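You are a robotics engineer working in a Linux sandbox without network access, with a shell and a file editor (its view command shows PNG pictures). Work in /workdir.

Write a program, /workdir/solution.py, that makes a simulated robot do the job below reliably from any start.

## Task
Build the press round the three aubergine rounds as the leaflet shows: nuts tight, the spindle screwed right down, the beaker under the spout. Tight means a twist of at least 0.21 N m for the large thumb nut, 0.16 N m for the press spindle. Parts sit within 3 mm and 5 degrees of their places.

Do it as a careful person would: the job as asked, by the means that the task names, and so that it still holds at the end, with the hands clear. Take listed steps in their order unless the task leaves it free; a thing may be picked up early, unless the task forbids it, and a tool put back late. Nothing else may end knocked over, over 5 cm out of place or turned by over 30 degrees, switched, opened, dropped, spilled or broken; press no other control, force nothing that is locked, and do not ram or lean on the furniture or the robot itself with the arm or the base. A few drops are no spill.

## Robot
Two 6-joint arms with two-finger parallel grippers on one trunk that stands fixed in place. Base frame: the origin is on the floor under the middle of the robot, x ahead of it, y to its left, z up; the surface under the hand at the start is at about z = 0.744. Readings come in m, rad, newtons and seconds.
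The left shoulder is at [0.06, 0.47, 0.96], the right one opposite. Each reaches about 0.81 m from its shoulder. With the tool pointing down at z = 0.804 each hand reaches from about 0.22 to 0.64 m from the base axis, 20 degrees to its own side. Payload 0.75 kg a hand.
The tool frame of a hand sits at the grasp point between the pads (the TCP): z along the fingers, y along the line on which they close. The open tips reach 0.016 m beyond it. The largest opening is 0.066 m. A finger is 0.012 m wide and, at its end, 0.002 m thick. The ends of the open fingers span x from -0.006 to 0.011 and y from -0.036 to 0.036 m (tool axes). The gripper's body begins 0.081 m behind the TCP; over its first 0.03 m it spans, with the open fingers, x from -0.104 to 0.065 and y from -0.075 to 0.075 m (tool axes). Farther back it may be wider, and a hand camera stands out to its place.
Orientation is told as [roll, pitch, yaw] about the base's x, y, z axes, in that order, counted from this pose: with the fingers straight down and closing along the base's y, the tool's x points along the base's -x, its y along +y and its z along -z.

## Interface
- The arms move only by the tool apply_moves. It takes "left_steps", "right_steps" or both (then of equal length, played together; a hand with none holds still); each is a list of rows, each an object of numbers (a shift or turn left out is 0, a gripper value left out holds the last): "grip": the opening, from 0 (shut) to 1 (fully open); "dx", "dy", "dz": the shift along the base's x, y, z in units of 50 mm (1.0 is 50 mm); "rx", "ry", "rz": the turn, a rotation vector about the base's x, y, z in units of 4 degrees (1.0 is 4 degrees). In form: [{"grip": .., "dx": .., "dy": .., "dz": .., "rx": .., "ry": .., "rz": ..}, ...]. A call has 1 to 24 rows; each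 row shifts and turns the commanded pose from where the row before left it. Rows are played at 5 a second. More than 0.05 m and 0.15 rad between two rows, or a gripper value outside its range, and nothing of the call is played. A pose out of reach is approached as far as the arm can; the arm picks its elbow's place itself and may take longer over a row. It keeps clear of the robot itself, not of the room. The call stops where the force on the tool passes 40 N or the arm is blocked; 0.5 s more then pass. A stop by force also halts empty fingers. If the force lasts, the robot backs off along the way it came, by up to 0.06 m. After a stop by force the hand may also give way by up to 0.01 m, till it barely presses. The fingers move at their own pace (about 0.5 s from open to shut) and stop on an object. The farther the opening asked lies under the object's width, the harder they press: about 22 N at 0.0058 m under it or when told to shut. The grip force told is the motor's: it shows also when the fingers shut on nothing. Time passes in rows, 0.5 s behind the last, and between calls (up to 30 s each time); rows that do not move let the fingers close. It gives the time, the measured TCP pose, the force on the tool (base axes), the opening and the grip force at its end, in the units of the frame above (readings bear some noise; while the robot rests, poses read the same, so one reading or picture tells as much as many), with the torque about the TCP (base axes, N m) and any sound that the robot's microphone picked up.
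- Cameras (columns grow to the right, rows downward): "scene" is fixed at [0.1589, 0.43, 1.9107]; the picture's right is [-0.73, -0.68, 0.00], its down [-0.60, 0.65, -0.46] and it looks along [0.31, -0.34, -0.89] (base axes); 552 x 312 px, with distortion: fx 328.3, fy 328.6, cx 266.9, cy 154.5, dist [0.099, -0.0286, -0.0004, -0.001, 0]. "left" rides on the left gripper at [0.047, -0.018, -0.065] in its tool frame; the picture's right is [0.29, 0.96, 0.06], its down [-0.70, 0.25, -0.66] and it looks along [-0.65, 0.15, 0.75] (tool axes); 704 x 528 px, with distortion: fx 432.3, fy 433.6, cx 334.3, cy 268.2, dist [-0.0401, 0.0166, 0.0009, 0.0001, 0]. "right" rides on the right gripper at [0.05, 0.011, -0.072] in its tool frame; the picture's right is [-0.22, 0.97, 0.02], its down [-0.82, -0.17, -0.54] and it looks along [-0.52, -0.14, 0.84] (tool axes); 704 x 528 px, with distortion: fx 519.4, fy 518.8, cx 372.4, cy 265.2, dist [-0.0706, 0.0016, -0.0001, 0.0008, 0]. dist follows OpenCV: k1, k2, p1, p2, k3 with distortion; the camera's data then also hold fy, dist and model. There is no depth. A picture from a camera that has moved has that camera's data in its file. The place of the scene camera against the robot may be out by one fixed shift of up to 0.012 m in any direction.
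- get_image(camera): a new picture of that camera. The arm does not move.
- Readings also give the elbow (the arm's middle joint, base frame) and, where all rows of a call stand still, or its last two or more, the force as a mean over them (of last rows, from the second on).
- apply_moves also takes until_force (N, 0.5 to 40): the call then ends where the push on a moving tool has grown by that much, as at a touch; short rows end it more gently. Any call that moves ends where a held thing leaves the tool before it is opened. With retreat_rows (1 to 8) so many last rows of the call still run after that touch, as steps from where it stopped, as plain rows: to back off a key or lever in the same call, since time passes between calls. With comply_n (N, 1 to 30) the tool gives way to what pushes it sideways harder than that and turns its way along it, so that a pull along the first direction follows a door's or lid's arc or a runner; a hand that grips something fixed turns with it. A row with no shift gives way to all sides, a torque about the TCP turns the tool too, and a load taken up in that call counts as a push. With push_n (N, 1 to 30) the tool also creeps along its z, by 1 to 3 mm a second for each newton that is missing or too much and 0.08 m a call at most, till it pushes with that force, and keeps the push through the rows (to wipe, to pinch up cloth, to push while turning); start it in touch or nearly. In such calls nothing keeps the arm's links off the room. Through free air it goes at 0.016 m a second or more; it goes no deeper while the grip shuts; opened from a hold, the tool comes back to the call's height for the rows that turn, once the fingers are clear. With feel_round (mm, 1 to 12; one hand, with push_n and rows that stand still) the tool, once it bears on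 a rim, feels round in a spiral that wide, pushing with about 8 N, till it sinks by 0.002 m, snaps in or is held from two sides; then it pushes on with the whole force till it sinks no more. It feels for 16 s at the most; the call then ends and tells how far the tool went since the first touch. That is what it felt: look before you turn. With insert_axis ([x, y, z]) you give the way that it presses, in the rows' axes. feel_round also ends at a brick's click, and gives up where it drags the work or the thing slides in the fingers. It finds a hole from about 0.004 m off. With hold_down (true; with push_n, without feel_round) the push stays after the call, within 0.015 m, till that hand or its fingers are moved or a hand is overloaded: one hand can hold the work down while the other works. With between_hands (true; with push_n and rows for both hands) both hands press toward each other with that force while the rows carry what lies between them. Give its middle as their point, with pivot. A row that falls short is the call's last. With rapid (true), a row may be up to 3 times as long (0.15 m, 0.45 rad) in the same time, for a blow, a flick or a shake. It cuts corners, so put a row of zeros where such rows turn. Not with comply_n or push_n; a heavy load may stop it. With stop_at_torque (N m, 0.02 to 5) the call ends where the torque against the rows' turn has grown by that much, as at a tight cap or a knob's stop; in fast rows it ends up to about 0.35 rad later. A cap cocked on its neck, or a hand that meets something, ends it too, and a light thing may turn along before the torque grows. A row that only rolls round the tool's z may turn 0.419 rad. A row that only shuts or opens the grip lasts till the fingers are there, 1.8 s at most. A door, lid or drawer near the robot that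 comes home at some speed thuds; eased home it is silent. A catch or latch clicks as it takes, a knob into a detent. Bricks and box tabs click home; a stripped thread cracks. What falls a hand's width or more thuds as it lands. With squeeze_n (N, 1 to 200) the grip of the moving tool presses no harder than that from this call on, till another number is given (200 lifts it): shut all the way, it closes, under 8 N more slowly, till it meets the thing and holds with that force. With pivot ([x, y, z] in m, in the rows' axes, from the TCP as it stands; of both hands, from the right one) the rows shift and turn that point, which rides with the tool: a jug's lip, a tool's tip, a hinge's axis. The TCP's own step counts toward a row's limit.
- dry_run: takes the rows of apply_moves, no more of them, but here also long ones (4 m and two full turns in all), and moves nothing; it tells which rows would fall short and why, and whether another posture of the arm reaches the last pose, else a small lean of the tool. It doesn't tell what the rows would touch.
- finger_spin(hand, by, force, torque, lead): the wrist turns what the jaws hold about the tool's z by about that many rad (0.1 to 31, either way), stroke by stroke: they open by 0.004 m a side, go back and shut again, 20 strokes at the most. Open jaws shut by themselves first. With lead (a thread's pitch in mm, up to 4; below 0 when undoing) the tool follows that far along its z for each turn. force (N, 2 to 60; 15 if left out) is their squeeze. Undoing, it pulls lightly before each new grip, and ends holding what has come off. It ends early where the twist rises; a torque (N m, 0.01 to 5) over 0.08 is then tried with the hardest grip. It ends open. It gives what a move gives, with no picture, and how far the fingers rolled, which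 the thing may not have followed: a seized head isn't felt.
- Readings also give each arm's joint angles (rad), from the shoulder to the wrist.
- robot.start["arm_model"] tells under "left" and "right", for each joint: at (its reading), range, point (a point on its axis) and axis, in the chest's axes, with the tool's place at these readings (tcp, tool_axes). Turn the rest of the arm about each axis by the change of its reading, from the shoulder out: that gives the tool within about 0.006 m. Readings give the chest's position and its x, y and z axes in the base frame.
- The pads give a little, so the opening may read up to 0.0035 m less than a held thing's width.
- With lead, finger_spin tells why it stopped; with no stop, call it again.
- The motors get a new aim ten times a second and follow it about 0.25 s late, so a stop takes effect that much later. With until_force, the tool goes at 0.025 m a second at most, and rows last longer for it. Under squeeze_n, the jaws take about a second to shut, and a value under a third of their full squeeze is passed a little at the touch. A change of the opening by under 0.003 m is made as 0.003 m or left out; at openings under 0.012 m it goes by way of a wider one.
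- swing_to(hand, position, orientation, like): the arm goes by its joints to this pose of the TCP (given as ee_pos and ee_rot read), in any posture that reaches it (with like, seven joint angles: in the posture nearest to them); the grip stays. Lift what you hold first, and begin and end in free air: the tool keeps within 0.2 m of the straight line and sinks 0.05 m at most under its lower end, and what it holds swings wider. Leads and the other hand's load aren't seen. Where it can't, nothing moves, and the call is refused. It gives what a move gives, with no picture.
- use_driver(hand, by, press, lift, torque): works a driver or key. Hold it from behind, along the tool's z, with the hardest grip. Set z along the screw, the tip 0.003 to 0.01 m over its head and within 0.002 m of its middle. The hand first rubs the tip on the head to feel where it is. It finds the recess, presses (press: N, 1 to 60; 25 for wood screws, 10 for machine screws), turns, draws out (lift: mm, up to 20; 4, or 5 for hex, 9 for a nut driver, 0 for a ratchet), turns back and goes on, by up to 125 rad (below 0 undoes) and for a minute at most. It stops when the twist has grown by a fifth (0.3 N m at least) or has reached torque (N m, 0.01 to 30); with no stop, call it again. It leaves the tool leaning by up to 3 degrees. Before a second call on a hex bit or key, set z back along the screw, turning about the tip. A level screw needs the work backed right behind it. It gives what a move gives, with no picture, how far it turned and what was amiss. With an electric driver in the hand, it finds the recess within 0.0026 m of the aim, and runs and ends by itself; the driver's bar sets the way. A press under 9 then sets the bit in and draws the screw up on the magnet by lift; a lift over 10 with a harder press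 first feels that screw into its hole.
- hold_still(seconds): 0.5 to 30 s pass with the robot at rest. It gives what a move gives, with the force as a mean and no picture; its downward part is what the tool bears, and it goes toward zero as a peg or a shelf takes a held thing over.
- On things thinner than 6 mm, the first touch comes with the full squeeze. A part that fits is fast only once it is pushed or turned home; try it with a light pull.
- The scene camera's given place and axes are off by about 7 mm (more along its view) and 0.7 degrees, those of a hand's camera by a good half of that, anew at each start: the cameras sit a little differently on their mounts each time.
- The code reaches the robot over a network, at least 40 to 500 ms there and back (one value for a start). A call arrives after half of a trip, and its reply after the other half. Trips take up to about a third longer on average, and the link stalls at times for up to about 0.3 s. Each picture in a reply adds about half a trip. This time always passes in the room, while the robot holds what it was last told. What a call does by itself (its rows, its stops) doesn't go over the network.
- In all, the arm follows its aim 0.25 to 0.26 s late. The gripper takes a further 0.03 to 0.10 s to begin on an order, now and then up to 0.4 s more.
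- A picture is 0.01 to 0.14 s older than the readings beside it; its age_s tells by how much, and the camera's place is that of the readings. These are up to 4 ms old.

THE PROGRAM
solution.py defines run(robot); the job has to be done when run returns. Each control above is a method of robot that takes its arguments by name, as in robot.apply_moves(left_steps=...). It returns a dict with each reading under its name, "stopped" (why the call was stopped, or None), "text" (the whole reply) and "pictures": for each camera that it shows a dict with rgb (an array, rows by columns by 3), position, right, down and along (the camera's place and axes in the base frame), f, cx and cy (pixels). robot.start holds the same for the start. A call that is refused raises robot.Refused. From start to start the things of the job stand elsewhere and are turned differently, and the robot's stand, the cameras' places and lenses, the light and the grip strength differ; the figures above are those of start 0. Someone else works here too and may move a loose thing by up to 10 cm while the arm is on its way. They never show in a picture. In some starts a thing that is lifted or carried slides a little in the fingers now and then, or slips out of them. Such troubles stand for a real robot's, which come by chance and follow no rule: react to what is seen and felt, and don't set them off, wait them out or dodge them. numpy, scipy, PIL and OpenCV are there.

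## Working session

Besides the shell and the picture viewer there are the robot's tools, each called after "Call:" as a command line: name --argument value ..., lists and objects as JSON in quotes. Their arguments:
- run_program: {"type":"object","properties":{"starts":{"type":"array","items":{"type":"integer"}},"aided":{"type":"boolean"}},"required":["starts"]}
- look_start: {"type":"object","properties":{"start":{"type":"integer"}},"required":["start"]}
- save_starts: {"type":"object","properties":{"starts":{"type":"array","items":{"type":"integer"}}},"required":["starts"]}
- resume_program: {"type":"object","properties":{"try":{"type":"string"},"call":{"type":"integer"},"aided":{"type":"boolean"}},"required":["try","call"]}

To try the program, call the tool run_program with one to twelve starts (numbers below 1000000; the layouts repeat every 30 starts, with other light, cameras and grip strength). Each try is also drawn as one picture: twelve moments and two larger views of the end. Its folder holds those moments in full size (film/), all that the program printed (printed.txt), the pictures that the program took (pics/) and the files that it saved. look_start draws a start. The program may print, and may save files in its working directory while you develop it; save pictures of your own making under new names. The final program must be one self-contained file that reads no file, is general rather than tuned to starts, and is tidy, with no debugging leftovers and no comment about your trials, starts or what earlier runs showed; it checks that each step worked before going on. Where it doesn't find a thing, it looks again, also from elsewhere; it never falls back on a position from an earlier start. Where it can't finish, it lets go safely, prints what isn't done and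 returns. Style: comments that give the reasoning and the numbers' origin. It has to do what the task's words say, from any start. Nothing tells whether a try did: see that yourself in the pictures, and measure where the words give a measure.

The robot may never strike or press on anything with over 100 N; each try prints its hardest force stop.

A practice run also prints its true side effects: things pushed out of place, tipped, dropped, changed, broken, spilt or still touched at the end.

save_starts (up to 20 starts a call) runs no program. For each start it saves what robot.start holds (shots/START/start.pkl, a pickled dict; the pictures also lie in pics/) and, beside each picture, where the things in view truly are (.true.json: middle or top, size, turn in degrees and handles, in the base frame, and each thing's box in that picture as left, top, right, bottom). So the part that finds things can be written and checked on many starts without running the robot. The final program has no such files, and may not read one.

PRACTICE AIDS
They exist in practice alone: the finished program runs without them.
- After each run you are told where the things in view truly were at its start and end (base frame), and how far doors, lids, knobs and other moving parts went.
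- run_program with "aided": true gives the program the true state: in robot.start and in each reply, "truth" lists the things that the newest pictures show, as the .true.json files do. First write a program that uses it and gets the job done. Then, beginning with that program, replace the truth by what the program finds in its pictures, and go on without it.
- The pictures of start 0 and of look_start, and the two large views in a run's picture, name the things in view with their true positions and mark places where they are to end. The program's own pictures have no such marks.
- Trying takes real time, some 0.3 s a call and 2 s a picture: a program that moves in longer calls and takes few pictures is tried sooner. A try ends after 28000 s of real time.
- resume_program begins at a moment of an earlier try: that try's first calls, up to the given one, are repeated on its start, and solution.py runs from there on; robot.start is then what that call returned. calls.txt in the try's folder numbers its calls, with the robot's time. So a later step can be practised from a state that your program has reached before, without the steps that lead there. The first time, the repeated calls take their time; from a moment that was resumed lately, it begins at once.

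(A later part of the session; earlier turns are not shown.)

```bash
cd /workdir; wc -c src/*.py; cat src/80_handling.py
```

```text
  8329 src/10_geometry.py
  5216 src/20_shapes.py
 13004 src/30_vision.py
  6006 src/35_finding.py
  3643 src/40_kinematics.py
 13058 src/50_arms.py
 11583 src/60_room.py
  9427 src/62_kinds.py
  7671 src/65_planning.py
 14913 src/70_bench.py
 18639 src/80_handling.py
  9435 src/90_job.py
120924 total
# ---------------------------------------------------------------- taking and placing

BEFORE_POST = shift(z=-0.06)


def way_out(T):
    """The steepest direction in which the fingers slide off what lies between them."""
    return unit(UP - T[2, 1] * T[:3, 1])


class Handler(Bench):
    def go(self, arm, T, step=0.012, **how):
        if not arm.go(T, step, **how):
            raise Mishap(f"the {arm.side} arm was stopped")

    def hover(self, arm, T, within=1.8 * MM):
        for _ in range(4):
            miss = gap(arm.T, T)
            if norm(miss[:3]) + 0.05 * norm(miss[3:]) < within:
                break
            self.go(arm, T)
        if norm(gap(arm.T, T)[:3]) > 10 * MM:
            raise Mishap(f"something holds the {arm.side} arm up")

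    def follow_part(self, pictures, part, spread):
        """Fit a part's pose. It has mostly stirred very little, but now and then a lot. Tells whether it shows."""
        others, before, fits = self.around(part.middle), part.T, []
        for wider, tries in ((1, 1500), (3, 4000), (8, 8000)):
            part.T = before
            fits.append((part.match(pictures, wider * spread, others, tries) - 0.03 * np.log(wider), part.T))
            if fits[-1][0] > 0.55:
                break
        score, part.T = max(fits, key=lambda fit: fit[0])
        note("followed", part.kind.name, [fit[0] for fit in fits], gap(part.T, before) * 1000, show=(pictures, [part, self.press], others))
        if score < 0.27:
            part.T = before
        return score >= 0.27

    def locate(self, arm, part, then):
        """Look at a loose part from close by, on the way to the tool pose `then`."""
        self.park(arm.other)
        size, rocks = part.kind.radius, part.kind.rocks / 3
        pictures = self.inspect(arm, part.sample(), [0.19 + 0.6 * size, 0.13 + 0.8 * size], 62 * DEG, part, then)
        spread = doubt((2, 2, 0.7), (rocks, rocks, 3), lever=part.T[:3, 3] - part.middle)
        # Someone may have moved it between the two pictures.
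        if not (self.follow_part(pictures, part, spread) and self.still_there(pictures[-1], part)):
            raise Lost(part)
        self.settle(part)

    def still_there(self, picture, part):
        seen, others = Body(part.shape, part.T), [body for body in self.around(part.middle) if body is not part]
        search([picture], seen, doubt(1, 0.5), others, 400)
        score, count = agreement([picture], seen, others)
        note("glance", score, count)
        return count < 15 or score > 0.15

    def spots(self, part, heights, rests):
        """Poses on the free table before the board in which the part could be set down, to be taken anew."""
        kind, spots = part.kind, []
        for (x, y), rest in itertools.product(((0.27, 0.1), (0.27, -0.1), (0.3, 0.27), (0.3, -0.27)), rests):
            yaws = np.arange(0, max(kind.period(rest) - 0.01, 0.01), np.pi / 4)
            spots += [shift(x, y, self.table) @ turn(UP, yaw) @ rest for yaw in yaws]
        spots = np.array(spots)
        return spots[heights.clearance(shift(z=13 * MM) @ spots, kind.points) >= 12]

    def plan(self, part, place, *without):
        kind, heights = part.kind, self.heights(part, *without)
        goal, rise = self.press.T @ place @ shift(z=kind.drop), kind.clear - place[2, 3] - kind.drop
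        return first_leg(self.rig.arms, part, goal, rise, heights, self.spots(part, heights, kind.steady))

    def way_nearer(self, arm):
        """The freest way to slide the gripped part nearer, till the shoulder is strong enough to lift it."""
        T, heights, options = arm.T, self.heights(arm.held), [(np.inf, [])]
        for toward in arm.q[0] + np.arange(-60, 61, 15) * DEG:
            steps = np.outer(np.arange(0.003, 0.1, 0.003), -about(2, toward)[:, 0]) - MM * UP
            path = arm.joints(frames(T[:3, :3], T[:3, 3] + steps))
            path = path[:(shoulder_load(path, arm.held.kind.weight) > LIFTABLE).sum() + 1]
            if leeway(path).min() > -0.02:
                clouds = arm.clouds(path)
                buried = clouds[..., 2] + 3 * MM < heights.map[heights.cells(clouds)]
                options.append((buried.sum() + len(path), list(path)))
        note("nearer", [(cost, len(path)) for cost, path in options])
        return min(options, key=lambda option: option[0])[1]

    def pick(self, part, leg):
        arm, grasp = leg.arm, leg.grasp
        if leg.cost > HOPELESS:
            raise Mishap(f"no hand can take the {part.kind.name} to its place")
        self.park(arm.other)
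        part.missed.append(leg.pose)
        above = shift(*25 * MM * way_out(leg.pose)) @ leg.pose
        arm.grip(leg.opening)
        self.move(arm, above)
        self.hover(arm, above, 2.5 * MM)
        note("plan", part.kind.name, arm.side, leg.cost, grasp.width * 1000, grasp.tool[:3, 2], leg.pose[:3, 2], leg.spot is not None)
        if not self.still_there(arm.look(), part):
            raise Lost(part)
        self.go(arm, leg.pose, 0.007, touching=True)
        for true_enough in (1.6, 2.4, 3):
            if norm(gap(arm.T, leg.pose)[:3]) > true_enough * MM:
                arm.learn_lag(0.1)
                self.go(arm, leg.pose, touching=True)
        note("at grasp", gap(arm.T, leg.pose) * 1000)
        arm.grip(0, part.kind.squeeze)
        note("gripped", arm.opening * 1000, grasp.width * 1000, gap(arm.T, leg.pose) * 1000)
        # Taken at a slant, the part may or may not have tipped into the grip.
        tipped = leg.pose @ inv(grasp.tool)
        slant = min((gap(T, tipped) for T in part.T @ part.kind.likes), key=norm)
        arm.held, arm.hold = part, inv(leg.pose) @ nudged(tipped, slant / 2)
        if shoulder_load(arm.q, part.kind.weight) > LIFTABLE + 0.1:
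            arm.follow([arm.q, *self.way_nearer(arm)], touching=True)
        if not arm.follow(arm.lifted(arm.q, np.array([6, 12, 18, 25, 25]) * MM)):
            self.let_go(arm)
            raise Mishap(f"the {part.kind.name} does not come up")
        if abs(arm.opening - grasp.width) > 4.5 * MM:
            raise Mishap(f"the {part.kind.name} does not lie right in the fingers")
        part.missed.clear()

    def measure(self, arm, at_press=True):
        """See how the held part sits, with the other hand's camera from two sides and with its own."""
        part = arm.held
        points = part.sample()
        # The picture has to show what lies just under the part, too.
        points = np.r_[points, points[np.argsort(points[:, 2])[:4]] - 3 * MM * UP]
        pictures = self.inspect(arm.other, points, [0.16 + part.kind.radius] * 2, 35 * DEG, part) + [arm.look()]
        if at_press and not self.register(pictures):
            self.find_press(arm.other, (2, 8, 40))
        spread = doubt((1.3, 0.9, 1.3), (1, 2, 1), arm.T, part.T[:3, 3] - put(arm.T, PAD))
        if not self.follow_part(pictures, part, spread):
            raise Mishap(f"the {part.kind.name} is not seen in the fingers")
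        arm.hold = inv(arm.T) @ part.T

    def best_turn(self, arm, goal, rise):
        """Of the poses that are as good as the goal, the one that the hand can best bring the part to."""
        goals = goal @ arm.held.kind.likes
        opening = min(round(arm.opening / MM) + 5, 66)
        cost = strain(arm, goals @ inv(arm.hold), opening, self.heights(arm.held), rise)
        return cost.min(), arm.held.kind.likes[cost.argmin()]

    def release(self, arm, spare=3.5 * MM):
        arm.grip(arm.opening + 2 * spare)
        part, arm.held = arm.held, None
        arm.go(shift(*25 * MM * way_out(arm.T)) @ arm.T, 0.008)
        return part

    def let_go(self, arm):
        """Lower the held part onto whatever is under it, and open the fingers."""
        heights, cloud = self.heights(arm.held), arm.clouds(arm.q[None])[0]
        free = (cloud[:, 2] - heights.map[heights.cells(cloud)]).min()
        arm.follow([arm.q, *itertools.takewhile(lambda q: leeway(q) > -0.1, arm.line(shift(z=-max(free, 0)) @ arm.T, 0.008))],
                   touching=True)
        self.release(arm)

    def set_down(self, arm, spot):
        goal = spot @ self.best_turn(arm, spot, 0.025)[1]
        self.move(arm, shift(z=0.03) @ goal @ inv(arm.hold))
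        self.measure(arm, at_press=False)
        self.park(arm.other)
        self.go(arm, shift(z=6 * MM) @ goal @ inv(arm.hold))
        self.go(arm, shift(z=-0.7 * MM) @ goal @ inv(arm.hold), 0.003, touching=True)
        self.release(arm, 6 * MM)

    def insert(self, arm, place):
        kind = arm.held.kind
        clear = kind.clear - place[2, 3]
        low = kind.entry - place[2, 3] + 4 * MM if kind.entry else 3.3 * MM

        def tool(height, aside=0.0):
            return self.press.T @ place @ shift(aside, 0, height) @ like @ inv(arm.hold)

        # If it turns out to have slid far in the fingers, the way down is planned and measured anew.
        for _ in range(3):
            cost, like = self.best_turn(arm, self.press.T @ place @ shift(z=kind.drop), clear - kind.drop)
            note("turn", cost)
            if cost > HOPELESS:
                raise Mishap(f"the {kind.name} sits badly in the fingers")
            self.move(arm, tool(clear, kind.aside))
            self.measure(arm)
            if abs(gap(arm.T, tool(clear, kind.aside)) / np.repeat([8 * MM, 6 * DEG], 3)).max() < 1:
                break
        self.hover(arm, tool(clear, kind.aside))
        self.go(arm, tool(low, kind.aside), 0.016)
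        if kind.entry:
            self.peck(arm, lambda height: tool(low - 4 * MM + height), measured=clear - low < 0.012)
        # A part that nothing guides is set down anew till the hand has landed true.
        for true_enough in (0.9, 1, 1.1, 1.3, 1.5):
            if not kind.drop:
                self.hover(arm, tool(3.3 * MM), 1.3 * MM)
            self.go(arm, tool(kind.drop - 0.5 * MM), 0.01, touching=True)
            note("placed", gap(arm.T, tool(kind.drop)) * 1000)
            if kind.drop or norm(gap(arm.T, tool(0))[:2]) < true_enough * MM:
                break
        return self.release(arm)

    def peck(self, arm, tool, measured):
        """Dab the part down till it goes into its fit. tool gives the pose that holds it so high above the mouth.

        Each dab lands a little off at random; where it was held up, the fit can't be, and the next goes
        where it is now likeliest. Dabs turn the part in the fingers, so it is measured anew after a few.
        """
        grid = np.moveaxis(np.mgrid[-4:4.1:0.2, -4:4.1:0.2], 0, -1) * MM
        belief = (1 + (norm(grid) / MM) ** 2) ** -2
        for attempt in range(5):
            if attempt or not measured:
                self.hover(arm, tool(4 * MM), 2.5 * MM)
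                self.measure(arm)
            self.hover(arm, tool(4 * MM), 2.5 * MM)
            mouth, drift = tool(0), np.zeros(2)
            for _ in range(4):
                chance = cv2.GaussianBlur(belief, (0, 0), 3)
                aim = grid[np.unravel_index(chance.argmax(), chance.shape)]
                poses = [shift(*aim - drift, z * MM) @ mouth for z in (4, 4, 2, 0.5, -1, -3, -5, -5)]
                if not arm.follow(list(arm.joints(np.array(poses))), touching=True):
                    raise Mishap(f"the {arm.side} arm was stopped")
                landed = put(arm.T @ arm.hold, np.zeros(3)) - put(mouth @ arm.hold, np.zeros(3))
                note("peck", aim * 1000, landed * 1000, self.rig.reply[arm.side + "_contact_force"])
                if landed[2] < -3 * MM:
                    return
                belief *= 1 - 0.85 * np.exp(-(norm(grid - landed[:2]) / (0.6 * MM)) ** 2)
                drift += 0.35 * np.clip(landed[:2] - aim, -2 * MM, 2 * MM)
        raise Mishap(f"the {arm.held.kind.name} does not go in")

    def screw(self, part):
        """Turn a part down its thread, stroke by stroke. Tells whether it came tight."""
        kind, seat = part.kind, self.press.T @ part.place
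        cost, arm, poses = best_stroke(self.rig.arms, kind, seat, self.heights(part))
        if cost > HOPELESS:
            raise Mishap(f"no hand can turn the {kind.name}")
        advance, width = kind.pitch * (len(poses) - 1) / 48, kind.pinches[0][2] * kind.shape.mm
        heights = np.maximum(np.arange(max(part.T[2, 3] - seat[2, 3], 0), -1.5 * kind.pitch, -advance), 0)
        note("strokes", arm.side, cost, len(poses), poses[0, :3, 2], heights[0] * 1000)
        self.park(arm.other)
        arm.grip(width + 10 * MM)
        self.move(arm, shift(z=heights[0] + 0.02) @ poses[0])
        for height in heights:
            self.hover(arm, shift(z=height + 0.5 * MM) @ poses[0], 2.2 * MM)
            part.T = shift(z=height) @ seat
            note("stroke", height * 1000)
            path = arm.joints(shift(z=max(height - advance - 0.5 * MM, -0.3 * MM)) @ poses[1:])
            try:
                if self.stroke(arm, kind, width, path, near_seat=height - advance < kind.pitch / 2):
                    return True
            finally:
                arm.grip(width + 10 * MM)
            arm.follow(eased(arm.q, arm.joints(shift(z=height + 0.5 * MM) @ poses[-2::-1])))
        return False

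    def stroke(self, arm, kind, width, path, near_seat):
        """Grip a part and turn it along the path. Tells whether it came tight.

        The fingers serve as a torque limiter. Only when the part stands fast can its corners prise them apart,
        which takes the squeeze times the length of a flat, and friction on top: over 0.25 N m for both threads.
        Near the seat they are read every 15 degrees; past a corner they would walk off and rock the press.
        """
        arm.grip(0, kind.squeeze)
        flats = WIDEST
        for piece in np.split(path, len(path) // 2 if near_seat else 1):
            flats = min(flats, arm.opening)
            if flats < width - 5 * MM or not arm.follow([*piece, piece[-1]], touching=True):
                raise Mishap(f"the {kind.name} does not turn in the fingers")
            note("turned", gap(arm.T, arm.true_pose(piece[-1])) * 1000, self.rig.reply[arm.side + "_torque"][2], arm.opening * 1000, self.rig.reply[arm.side + "_grip_force"])
            if near_seat and arm.opening > flats + 0.7 * MM:
                return True
        return False

    def handhold(self, arm, goal, opening):
        """The best grip low on the arm's own post for sliding the press, and the step to make."""
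        mm = self.press.shape.mm
        toward, lean, height = (grid.ravel() for grid in np.meshgrid(
            np.arange(-40, 111, 10) * DEG, np.arange(20, 76, 5) * DEG, (82, 90, 98, 110)))
        posts = np.outer(height, UP * mm) + arm.sign * POST_Y * mm * EY
        step = put(goal, posts[0]) - put(self.press.T, posts[0])
        poses = frames(leaned(-arm.sign * toward, lean), put(self.press.T, posts))
        heights = Heights([body for body in self.bodies if body not in self.built], self.table)
        built = cKDTree(np.concatenate([put(body.T, skin(body.shape.corners, 7 * MM)) for body in self.built]))
        on_the_way = [shift(*share * step) @ poses for share in np.linspace(0, 1, 9)]
        ends = [T @ nudged(np.eye(4), share * gap(BEFORE_POST, np.eye(4))) for T in on_the_way[::8] for share in (0, 0.5, 1)]
        cost = np.max([strain(arm, T, opening - 20, heights, 0) for T in on_the_way]
                      + [strain(arm, T, opening, heights, 0) for T in ends], 0)
        # From the side, a finger gets behind the post. The higher the grip, the sooner the press tips.
        cost += np.cos(toward) + 0.03 * (height - height.min())
        for T in (poses, self.press.T @ inv(goal) @ on_the_way[-1]):
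            apart = built.query(put(T, hand_points(opening)[1]), distance_upper_bound=0.02)[0].min(1)
            cost += np.interp(apart / MM, (3, 4, 11), (HOPELESS, 15, 0))
        if cost.min() > HOPELESS:
            raise Mishap(f"the {arm.side} hand finds no hold on the press")
        return poses[cost.argmin()], step

    def slide_press(self, goal):
        """Slide the press on its board with a hand on each post, or on the sleeve round it."""
        opening = 44 if len(self.built) > 4 else 36
        posts = np.multiply([(0, POST_Y, 0), (0, -POST_Y, 0)], self.press.shape.mm)
        for near_enough in (8, 8, 12, 18, 25):
            if norm(put(goal, posts) - put(self.press.T, posts)).max() < near_enough * MM:
                return
            holds = {arm: self.handhold(arm, goal, opening) for arm in self.rig.arms}
            self.park(self.rig.right)
            for arm, (pose, _) in holds.items():
                arm.grip(opening * MM)
                self.move(arm, pose @ BEFORE_POST)
                self.hover(arm, pose @ BEFORE_POST, 3 * MM)
                self.go(arm, pose, touching=True)
                note("handhold", arm.side, pose[:3, 2], leeway(arm.joints(pose)), gap(arm.T, pose) * 1000)
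            for arm in holds:
                arm.grip(0)
            starts, steps = np.array([arm.T for arm in holds]), np.array([step for _, step in holds.values()])
            done = 0 * steps
            # The soft arms trail their load: ask for that much more, and then take the strain off.
            for more, pace in ((1, 0.006), (2, 1), (0, 1)):
                aims = starts.copy()
                aims[:, :3, 3] += done + more * (steps - done)
                count = int(norm(steps).max() / pace) + 2
                through = self.rig.play({arm: list(arm.joints(np.linspace(frame(T[:3, :3], arm.T[:3, 3]), T, count)[1:]))
                                         for arm, T in zip(holds, aims)}, touching=True)
                done = (np.array([arm.T for arm in holds]) - starts)[:, :3, 3] * [1, 1, 0]
                note("slid", done.ravel() * 1000, steps.ravel() * 1000, [(self.rig.reply[arm.side + "_contact_force"], arm.opening) for arm in holds])
                if not through or norm(steps - done).max() > 0.025:
                    steps = done
            before, after = put(self.press.T, posts), put(self.press.T, posts) + done
            turned = heading(after[0] - after[1]) - heading(before[0] - before[1])
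            self.set_press(nudged(self.press.T, np.r_[done.mean(0), turned * UP]))
            for arm in holds:
                arm.grip((opening + 6) * MM)
            self.rig.play({arm: arm.line(arm.T @ BEFORE_POST, 0.015) for arm in holds})
            self.park(arm.other)
            # The board may have slid along.
            pictures = self.find_press(arm, (8, 40))
            match(pictures, self.board, doubt((5, 1.5, 0.05), (0.01, 0.01, 0.15)), self.bodies[1:], 3000)
        raise Mishap("the press does not slide")
```

```bash
cd /workdir; cat src/90_job.py src/60_room.py
```

```text
# ---------------------------------------------------------------- the job

# Where the press may be built: mm ahead and to the left of its place, and degrees turned. Its middle stays
# 45 mm behind the board's edge, and its foot clear of the racks.
WORK_PLACES = ((-90, 0, 0), (-92, 15, 10), (-95, 20, 19))


class Builder(Handler):
    def __init__(self, rig):
        super().__init__(rig)
        self.steps = [("find the base", self.survey), ("find the parts", self.take_stock), ("build the press", self.plan_steps)]

    def plan_steps(self):
        """The press stands at the edge of reach, so it is drawn nearer, built, and slid back to where it stood."""
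        nearer, orders = self.work_place()
        self.steps += [("draw the press nearer", self.slide_press, nearer), ("check the board", self.check_board, self.board.T)]
        for kind in self.kinds:
            for count, place in enumerate(orders[kind], 1):
                stack = [other for other in orders[kind][:count] if norm((other - place)[:2, 3]) < MM]
                self.steps.append((f"fit {kind.name}", self.fit, kind, stack))
                if kind.pitch:
                    self.steps.append((f"tighten {kind.name}", self.tighten, kind, place))
        self.steps.insert(-1, ("slide the press back", self.slide_press, self.press.T))

    def work_place(self):
        """Where the hands can best reach into the press, and the order of each kind's places there."""
        options = []
        for x, y, yaw in WORK_PLACES:
            press = self.board.T @ shift(*np.multiply((x, y), self.board.shape.mm)) @ turn(UP, yaw * DEG)
            bodies, orders, total = [self.board, Body(self.press.shape, press)], {}, 0.15 * yaw
            for kind in self.kinds:
                orders[kind], costs = easiest_order(self.rig.arms, kind, press, bodies)
                bodies += [Body(kind.shape, press @ place) for place in kind.places]
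                total += sum(costs)
            options.append((total, press, orders))
        note("work places", [option[0] for option in options])
        return min(options, key=lambda option: option[0])[1:]

    def check_board(self, before):
        """If the board has slid along with the press, what lies on it has to be found anew."""
        note("board moved", gap(self.board.T, before) * 1000)
        if norm(gap(self.board.T, before)[:2] / (2.5, 4)) > MM:
            self.park(self.rig.right)
            self.take_stock()
        else:
            self.board.T = before

    def part_at(self, place):
        return next((part for part in self.parts if part.place is place), None)

    def examine(self, first, parts):
        """Look how parts sit in the press; if that arm's camera doesn't find them, with the other's."""
        *lower, top = parts
        # The seams in a stack are faint, but the top one's height vouches for that of the others.
        spreads = [doubt((1, 1, 0.05), 0.01)] * len(lower) + [doubt((1, 1, 2.5), 0.8, lever=top.T[:3, 3] - top.middle)]
        for arm in (first, first.other):
            self.park(arm.other)
            pictures = self.inspect(arm, top.sample(), [0.17 + top.kind.radius] * 2, 40 * DEG, top)
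            self.register(pictures)
            unseen = [part for part, spread in zip(parts, spreads) if not self.follow_part(pictures, part, spread)]
            if not unseen or (top not in unseen and self.sits(top)):
                return
        raise Lost(unseen[-1])

    def sits(self, part, play=0.0):
        """Whether a part is in its place, or at most so much above it."""
        kind, goal = part.kind, self.press.T @ part.place
        above = np.clip((part.middle - put(goal, kind.middle))[2], 0, play)
        off, askew = kind.misfit(part.T, shift(z=above) @ goal)
        note("checked", off * 1000, askew / DEG, put(inv(goal), part.T[:3, 3]) * 1000)
        # Where no fit vouches for the task's 3 mm, twice the pictures' error of 0.4 mm is kept in hand.
        return off < (3 if kind.drop else 2.2) * MM and askew < 4.5 * DEG

    def put_aside(self, arm):
        """Set the held part on the table: in a way that it will stay in if possible, else just as it hangs."""
        part = arm.held
        self.park(arm.other)
        for rests in (part.kind.steady, [shift(z=2 * MM) @ part.kind.lying(DOWN @ arm.hold[:3, :3])]):
            spots = self.spots(part, self.heights(part), rests)
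            costs = [self.best_turn(arm, spot, 0.025)[0] for spot in spots]
            if min(costs, default=99) < HOPELESS:
                return self.set_down(arm, spots[np.argmin(costs)])
        raise Mishap(f"there is no room to put the {part.kind.name} down")

    def lifting(self, part):
        """The best way to take a part, wherever it is to go."""
        return first_leg(self.rig.arms, part, None, 0, self.heights(part), ())

    def clear_away(self, part):
        leg = self.lifting(part)
        self.locate(leg.arm, part, leg.pose)
        leg = self.lifting(part)
        self.pick(part, leg)
        self.put_aside(leg.arm)

    def fetch(self, kind, place):
        """Get a part of this kind into a hand that can fit it."""
        loose = [part for part in self.parts if part.kind is kind and part.place is None]
        if not loose:
            self.hunt(kind, put(self.board.T, [0.12, 0.35 if kind.side == "left" else -0.3, 0]))
            loose = self.parts[-1:]
        # One that lies amiss in the press is in the way of any other, and whatever lies on it is in its way.
        strays = [part for part in loose if norm((part.middle - self.press.T[:3, 3])[:2]) < 0.1]
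        strays.sort(key=lambda part: part.middle[2])
        while len(strays) > 1:
            self.clear_away(strays.pop())
        legs = {part: self.plan(part, place) for part in strays or loose}
        part = min(legs, key=lambda part: legs[part].cost)
        leg = legs[part]
        # A loose neighbour is put aside if that is less trouble than reaching past it.
        for other in self.around(part.middle, 0.1)[2:]:
            if leg.cost > 2 * REGRIP and other is not part and other.place is None:
                freed = self.plan(part, place, other)
                note("freed of", other.kind.name, leg.cost, freed.cost, self.lifting(other).cost)
                if freed.cost + REGRIP + self.lifting(other).cost / 2 < leg.cost:
                    self.clear_away(other)
                    leg = freed
        for _ in range(4):
            self.locate(leg.arm, part, leg.pose)
            leg = self.plan(part, place)
            self.pick(part, leg)
            if leg.spot is None:
                return leg.arm
            self.set_down(leg.arm, leg.spot)
            leg = self.plan(part, place)
        raise Mishap(f"the {kind.name} does not come into a good grip")

    def fit(self, kind, stack):
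        """Have a part sit in each place of a stack. A screwed one only has to stand on its thread."""
        arm = self.rig.left
        for place in stack:
            if not self.part_at(place):
                arm = self.fetch(kind, place)
                part = self.insert(arm, place)
                # Threads take hold some five turns from home.
                part.place, part.T = place, self.press.T @ place @ shift(z=5.5 * kind.pitch)
        parts = [self.part_at(place) for place in stack]
        self.examine(arm.other, parts)
        amiss = list(itertools.dropwhile(lambda part: self.sits(part, kind.drop if kind.pitch else 0), parts))
        for part in amiss:
            part.place = None
        if amiss:
            raise Mishap(f"the {kind.name} does not sit in its place")

    def tighten(self, kind, place):
        if not self.part_at(place):
            self.fit(kind, [place])
        part = self.part_at(place)
        tight = self.screw(part)
        self.examine(self.nearer_arm(part.middle).other, [part])
        if not (tight and self.sits(part)):
            raise Mishap(f"the {kind.name} is not tight")

    def recover(self, lost=None):
        """Get the hands empty and clear, and find what has gone astray."""
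        if lost in self.parts:
            self.parts.remove(lost)
        for arm, way in itertools.product(self.rig.arms, (self.put_aside, self.put_aside, self.let_go)):
            with suppress(Mishap):
                if arm.held:
                    way(arm)
        for arm in self.rig.arms:
            self.park(arm)
        if lost:
            self.hunt(lost.kind, lost.middle)

    def persist(self, step, *arguments):
        trouble = None
        for _ in range(5):
            try:
                if trouble:
                    self.recover(getattr(trouble, "part", None))
                return step(*arguments)
            except Mishap as mishap:
                note("MISHAP", mishap, [l.split()[-1] for l in traceback.format_exc().split("\n") if l.startswith("  File")])
                trouble = mishap
        raise trouble

    def build(self):
        try:
            while self.steps:
                self.persist(*self.steps[0][1:])
                del self.steps[0]
                checkpoint(self)
        except Mishap as mishap:
            print(f"Stopped: {mishap}. Not done:", ", ".join(step[0] for step in self.steps))
        try:
            self.persist(self.recover)
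        except Mishap as mishap:
            print(f"The hands could not be cleared: {mishap}")


def run(robot):
    Builder(Rig(robot)).build()
# ---------------------------------------------------------------- keeping clear

AROUND = unit(np.array([way for way in itertools.product((-1.0, 0, 1), repeat=3) if any(way)]))


def skin(solids, step):
    """Points all over the solids, which are given by their corners, about step apart."""
    def between(a, b):
        return np.linspace(a, b, int(norm(b - a).max() / step * 1.5) + 2)

    points = []
    for corners in solids:
        low, high = np.split(corners, 2)
        for rings in (between(low, high), between(low, low.mean(0)), between(high, high.mean(0))):
            points.append(between(rings, np.roll(rings, 1, 1)).reshape(-1, 3))
    points = np.concatenate(solids + points)
    return points[np.unique(np.round(points / step), axis=0, return_index=True)[1]]


@cache
def hand_points(opening_mm):
    """Points in the tool frame: on the fingertips, sparsely on the rest of the hand, and densely on that."""
    solids = hand_shape(opening_mm).corners
    tips, fingers, body = solids[0:6:3], solids[1:3] + solids[4:6], solids[6:]
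    return (np.concatenate([*tips, skin(tips, 5 * MM)]), np.r_[skin(fingers, 14 * MM), skin(body, 17 * MM)],
            np.concatenate([skin([solid], 7 * MM) for solid in fingers + body]))


@cache
def forearm_points():
    return skin(forearm_shape().corners, 20 * MM)


class Heights:
    """A map of how high things reach. A pose that clears it can also be come to from straight above."""
    CELL, CORNER, SIZE = 1.5 * MM, np.array([0.1, -0.7]), (570, 1000)
    MARGINS = (0, 1.5, 3, 6, 12, 21)        # mm

    def __init__(self, bodies, ground):
        self.map = np.full(self.SIZE, ground, np.float32)
        for body in bodies:
            placed = Shape().join(body.shape, body.T, 0)
            for planes, corners in zip(placed.solids, placed.corners):
                self.stamp(planes, corners)

    def cells(self, points):
        index = ((points[..., :2] - self.CORNER) / self.CELL + 0.5).astype(np.int32)
        return tuple(np.clip(index[..., k], 0, self.SIZE[k] - 1) for k in (0, 1))

    def stamp(self, planes, corners):
        patch = tuple(slice(index.min(), index.max() + 1) for index in self.cells(corners))
        xy = np.moveaxis(np.mgrid[patch], 0, -1) * self.CELL + self.CORNER
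        up = planes[:, 2] >= 0
        z = (planes[:, 3] + 0.3 * MM - xy @ planes[:, :2].T) / (planes[:, 2] + np.where(up, 1e-6, -1e-6))
        top = z[..., up].min(-1)
        self.map[patch] = np.maximum(self.map[patch], top * (top > z[..., ~up].max(-1)))

    @cached_property
    def grown(self):
        sizes = [2 * round(margin * MM / self.CELL) + 1 for margin in self.MARGINS]
        return np.dstack([cv2.dilate(self.map, cv2.getStructuringElement(cv2.MORPH_ELLIPSE, (size, size))) + margin * MM
                          for size, margin in zip(sizes, self.MARGINS)])

    def margin(self, clouds):
        """For each cloud of points, the widest margin (mm) that it keeps; -1 where it touches."""
        return np.array([-1, *self.MARGINS])[(self.grown[self.cells(clouds)] < clouds[..., 2:]).all(-2).sum(-1)]

    def clearance(self, poses, points, denser=None):
        """The margin that the points keep at each pose. Where it is tight, the denser points decide."""
        batches = np.array_split(poses, len(poses) * len(points) // 100000 + 1)
        kept = np.concatenate([self.margin(put(T, points)) for T in batches])
        if denser is not None:
            tight = (0 <= kept) & (kept < self.MARGINS[-1])
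            kept[tight] = self.clearance(poses[tight], denser)
        return kept


def sweep(a, b, pace):
    """Joints from a to b, a left out, in steps that take that share of a row."""
    q = np.linspace(a, b, 9)
    count = int(max(8 * row_shares(tool_steps(q[:-1], q[1:])).max(), abs(b - a).max() / 0.22) / pace) + 1
    return np.linspace(a, b, count + 1)[1:]


def eased(before, path):
    """The path with its last step drawn out, so that the arm catches up before it stops or turns a corner."""
    last = [before, *path][-2]
    return [*path[:-1], *(path[-1] + (last - path[-1]) * k for k in (0.3, 0, 0))]


def raised(arm, q, lift):
    """The TCP so much higher: straight up if the joints allow, else tipped outward or drawn in a little."""
    T = shift(z=lift) @ arm.true_pose(q)
    outward, across, _ = about(2, q[0]).T
    tip, draw = (grid.ravel() for grid in np.meshgrid(np.arange(0, 1, 0.06), np.arange(0, 0.3, 0.01)))
    R = Rotation.from_rotvec(np.outer(-tip, across)).as_matrix() @ T[:3, :3]
    options = arm.joints(frames(R, T[:3, 3] - np.outer(draw, outward)))
    return options[(0.15 * tip + draw + 99 * np.maximum(min(leeway(q), 0.2) - leeway(options), 0)).argmin()]


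class Room:
    """Where one arm can go with what it holds, among the things and the other arm."""

    def __init__(self, arm, heights):
        self.arm, self.heights = arm, heights
        other = arm.other
        # The robot itself keeps its wrists farther apart than their shapes need.
        self.other = cKDTree(np.r_[other.clouds(other.q[None])[0], links(other.shoulder, other.q)[1] + 0.06 * AROUND])
        # Both arms are known by scattered points, and may be 20 mm closer than these. If they are that close
        # already, they still have to get apart.
        self.berth = min(20, self.apart(arm.clouds(arm.q[None]))[0] - 9)

    def apart(self, clouds):
        """How many mm each cloud keeps from the other arm, as far as it matters."""
        return self.other.query(clouds[:, ::2], distance_upper_bound=0.042)[0].min(1) / MM

    def margins(self, postures):
        out, dense = [], hand_points(round(self.arm.opening / MM))[2]
        for q in np.array_split(postures, len(postures) // 100 + 1):
            clouds = self.arm.clouds(q)
            kept = self.heights.margin(clouds)
            tight = (0 <= kept) & (kept < Heights.MARGINS[-1])
            kept[tight] = np.minimum(kept[tight], self.heights.clearance(self.arm.true_pose(q[tight]), dense))
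            out.append(np.minimum(kept, np.maximum(self.apart(clouds) - self.berth, -1)))
        return np.concatenate(out)

    def escape(self, q, margin):
        """A straight way from q out to where the arm has that margin, which nowhere gets tighter."""
        arm = self.arm
        now = self.margins(q[None])[0]
        if now >= margin:
            return q[None]
        T, (outward, across, _) = arm.true_pose(q), about(2, q[0]).T
        level = [-outward, across - outward, -across - outward, across, -across, outward]
        ways = [UP, UP - 0.3 * outward, -T[:3, 2], *[unit(way) + UP for way in level], *level]
        # A load that touches something may be threaded on it.
        for way in unit(np.array(ways[:1] if arm.held and now < 0 else ways)):
            far, upward = np.arange(0.005, 0.2, 0.005), way[2] > 0.99
            path = np.r_[[q], arm.lifted(q, far) if upward else arm.joints(frames(T[:3, :3], T[:3, 3] + np.outer(far, way)))]
            path = path[np.minimum.accumulate(leeway(path)) > min(leeway(q), 0) - 0.04]
            kept = self.margins(path)
            out = (kept >= margin).argmax()
            if out and kept[:out].min() >= min(now, 6) and (upward or (kept[8:out] >= 0).all()):
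                return path[np.linspace(0, out, out // 4 + 2).astype(int)]

    def connect(self, start, goal, margin):
        """The corners of the shortest clear way between two postures, by way of higher and drawn-in ones."""
        def clear(a, b):
            between = sweep(a, b, margin / 70)
            return all(self.margins(q).min() >= margin for q in (between[::-5], between))

        if clear(start, goal):
            return [start, goal]
        ends, random = np.array([start, goal]), np.random.default_rng(0)
        higher = [raised(self.arm, q, lift) for q in (*ends, ends.mean(0)) for lift in (0.03, 0.07, 0.13, 0.2, 0.3)]
        drawn_in = [np.r_[q[0], -0.3, 1.75, wrist] for q in ends for wrist in (q[3:], (0, 1.3, q[5]))]
        nodes = np.r_[ends, higher, drawn_in]
        nodes = np.r_[nodes, np.clip(random.choice(nodes, 50) + random.normal(0, 0.3, (50, 6)), LOWEST, HIGHEST)]
        nodes = nodes[self.margins(nodes) >= margin]
        lengths = norm((nodes - nodes[:, None]) * [1, 1, 1, 0.6, 0.6, 0.5]) + 0.2
        checked = set()
        for _ in range(150):
            way, toward = [0], dijkstra(lengths, indices=1, return_predecessors=True)[1]
            while way[-1] > 1 or way == [0]:
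                way.append(toward[way[-1]])
            if way[-1] < 0:
                break
            for a, b in zip(way, way[1:]):
                if (a, b) not in checked and not clear(nodes[a], nodes[b]):
                    lengths[a, b] = lengths[b, a] = 0
                    break
                checked.add((a, b))
            else:
                return list(nodes[way])

    def unbend(self, q, goal, margin):
        """Corners by which to begin drawing in a nearly straight arm.

        The shoulder goes first, and a little too far, so that its friction and the elbow's don't add up.
        """
        bend = min(goal[2], NEARLY_STRAIGHT + 0.1) - q[2]
        if q[2] > NEARLY_STRAIGHT or bend < (0.02 if self.arm.held else 0.2):
            return []
        up = np.minimum(q + [0, -0.5 * bend - 0.05, -0.01, 0, 0.5 * bend * np.cos(q[3]), 0], HIGHEST)
        bent = np.maximum(up + [0, 0.01, bend, 0, -bend * np.cos(q[3]), 0], LOWEST)
        return [up, bent] if self.margins(np.r_[sweep(q, up, 0.2), sweep(up, bent, 0.2)]).min() >= margin else []

    def route(self, goal):
        """A clear path of joints to the goal, if there is one. The less room, the slower."""
        for margin, pace in ((21, 0.88), (12, 0.5), (6, 0.25)):
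            out, back = self.escape(self.arm.q, margin), self.escape(goal, margin)
            if out is None or back is None:
                continue
            first = [out[-1], *self.unbend(out[-1], goal, margin)]
            rest = self.connect(first[-1], back[-1], margin)
            if rest:
                path = list(out)
                for a, b in itertools.pairwise(first + rest[1:]):
                    path += eased(a, sweep(a, b, pace if min(a[2], b[2]) > 0.85 else 0.6 * pace))
                return path[1:] + (eased(back[-1], back[-2::-1]) if len(back) > 1 else [])

    def viewpoints(self, targets, distance):
        """Clear poses from which one of the targets shows just past the fingertips, and the camera's place in each."""
        arm = self.arm
        eye = arm.camera()[:3, 3]
        sight = unit(np.array([0.016, 0, 0.016]) - eye)
        aside, lean, roll, far = (grid.ravel() for grid in np.meshgrid(
            np.arange(-60, 61, 30) * DEG, np.arange(-20, 61, 10) * DEG, np.arange(-160, 161, 40) * DEG,
            distance * np.array([1, 1.2, 1.45, 1.9])))
        targets = np.random.default_rng(0).choice(targets, len(far))
        R = leaned(heading((targets - arm.shoulder).T) + aside, lean, roll)
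        poses = frames(R, targets - R @ eye - far[:, None] * (R @ sight))
        poses = np.r_[poses[leeway(arm.joints(poses)) > 0.1], [arm.T]]
        poses = poses[(arm.joints(poses)[:, 2] > 0.75) & (self.margins(arm.joints(poses)) >= 21)]
        # The other hand needs room to go down with its load, and up again.
        for sink in (-0.03, 0.04, 0.08, 0.12) if arm.other.held else ():
            poses = poses[self.apart(arm.clouds(arm.joints(poses))[:, ::3] + sink * UP) > 30]
        if not len(poses):
            raise Mishap("there is no place to look from")
        return poses, (poses @ np.r_[eye, 1])[:, :3]
```

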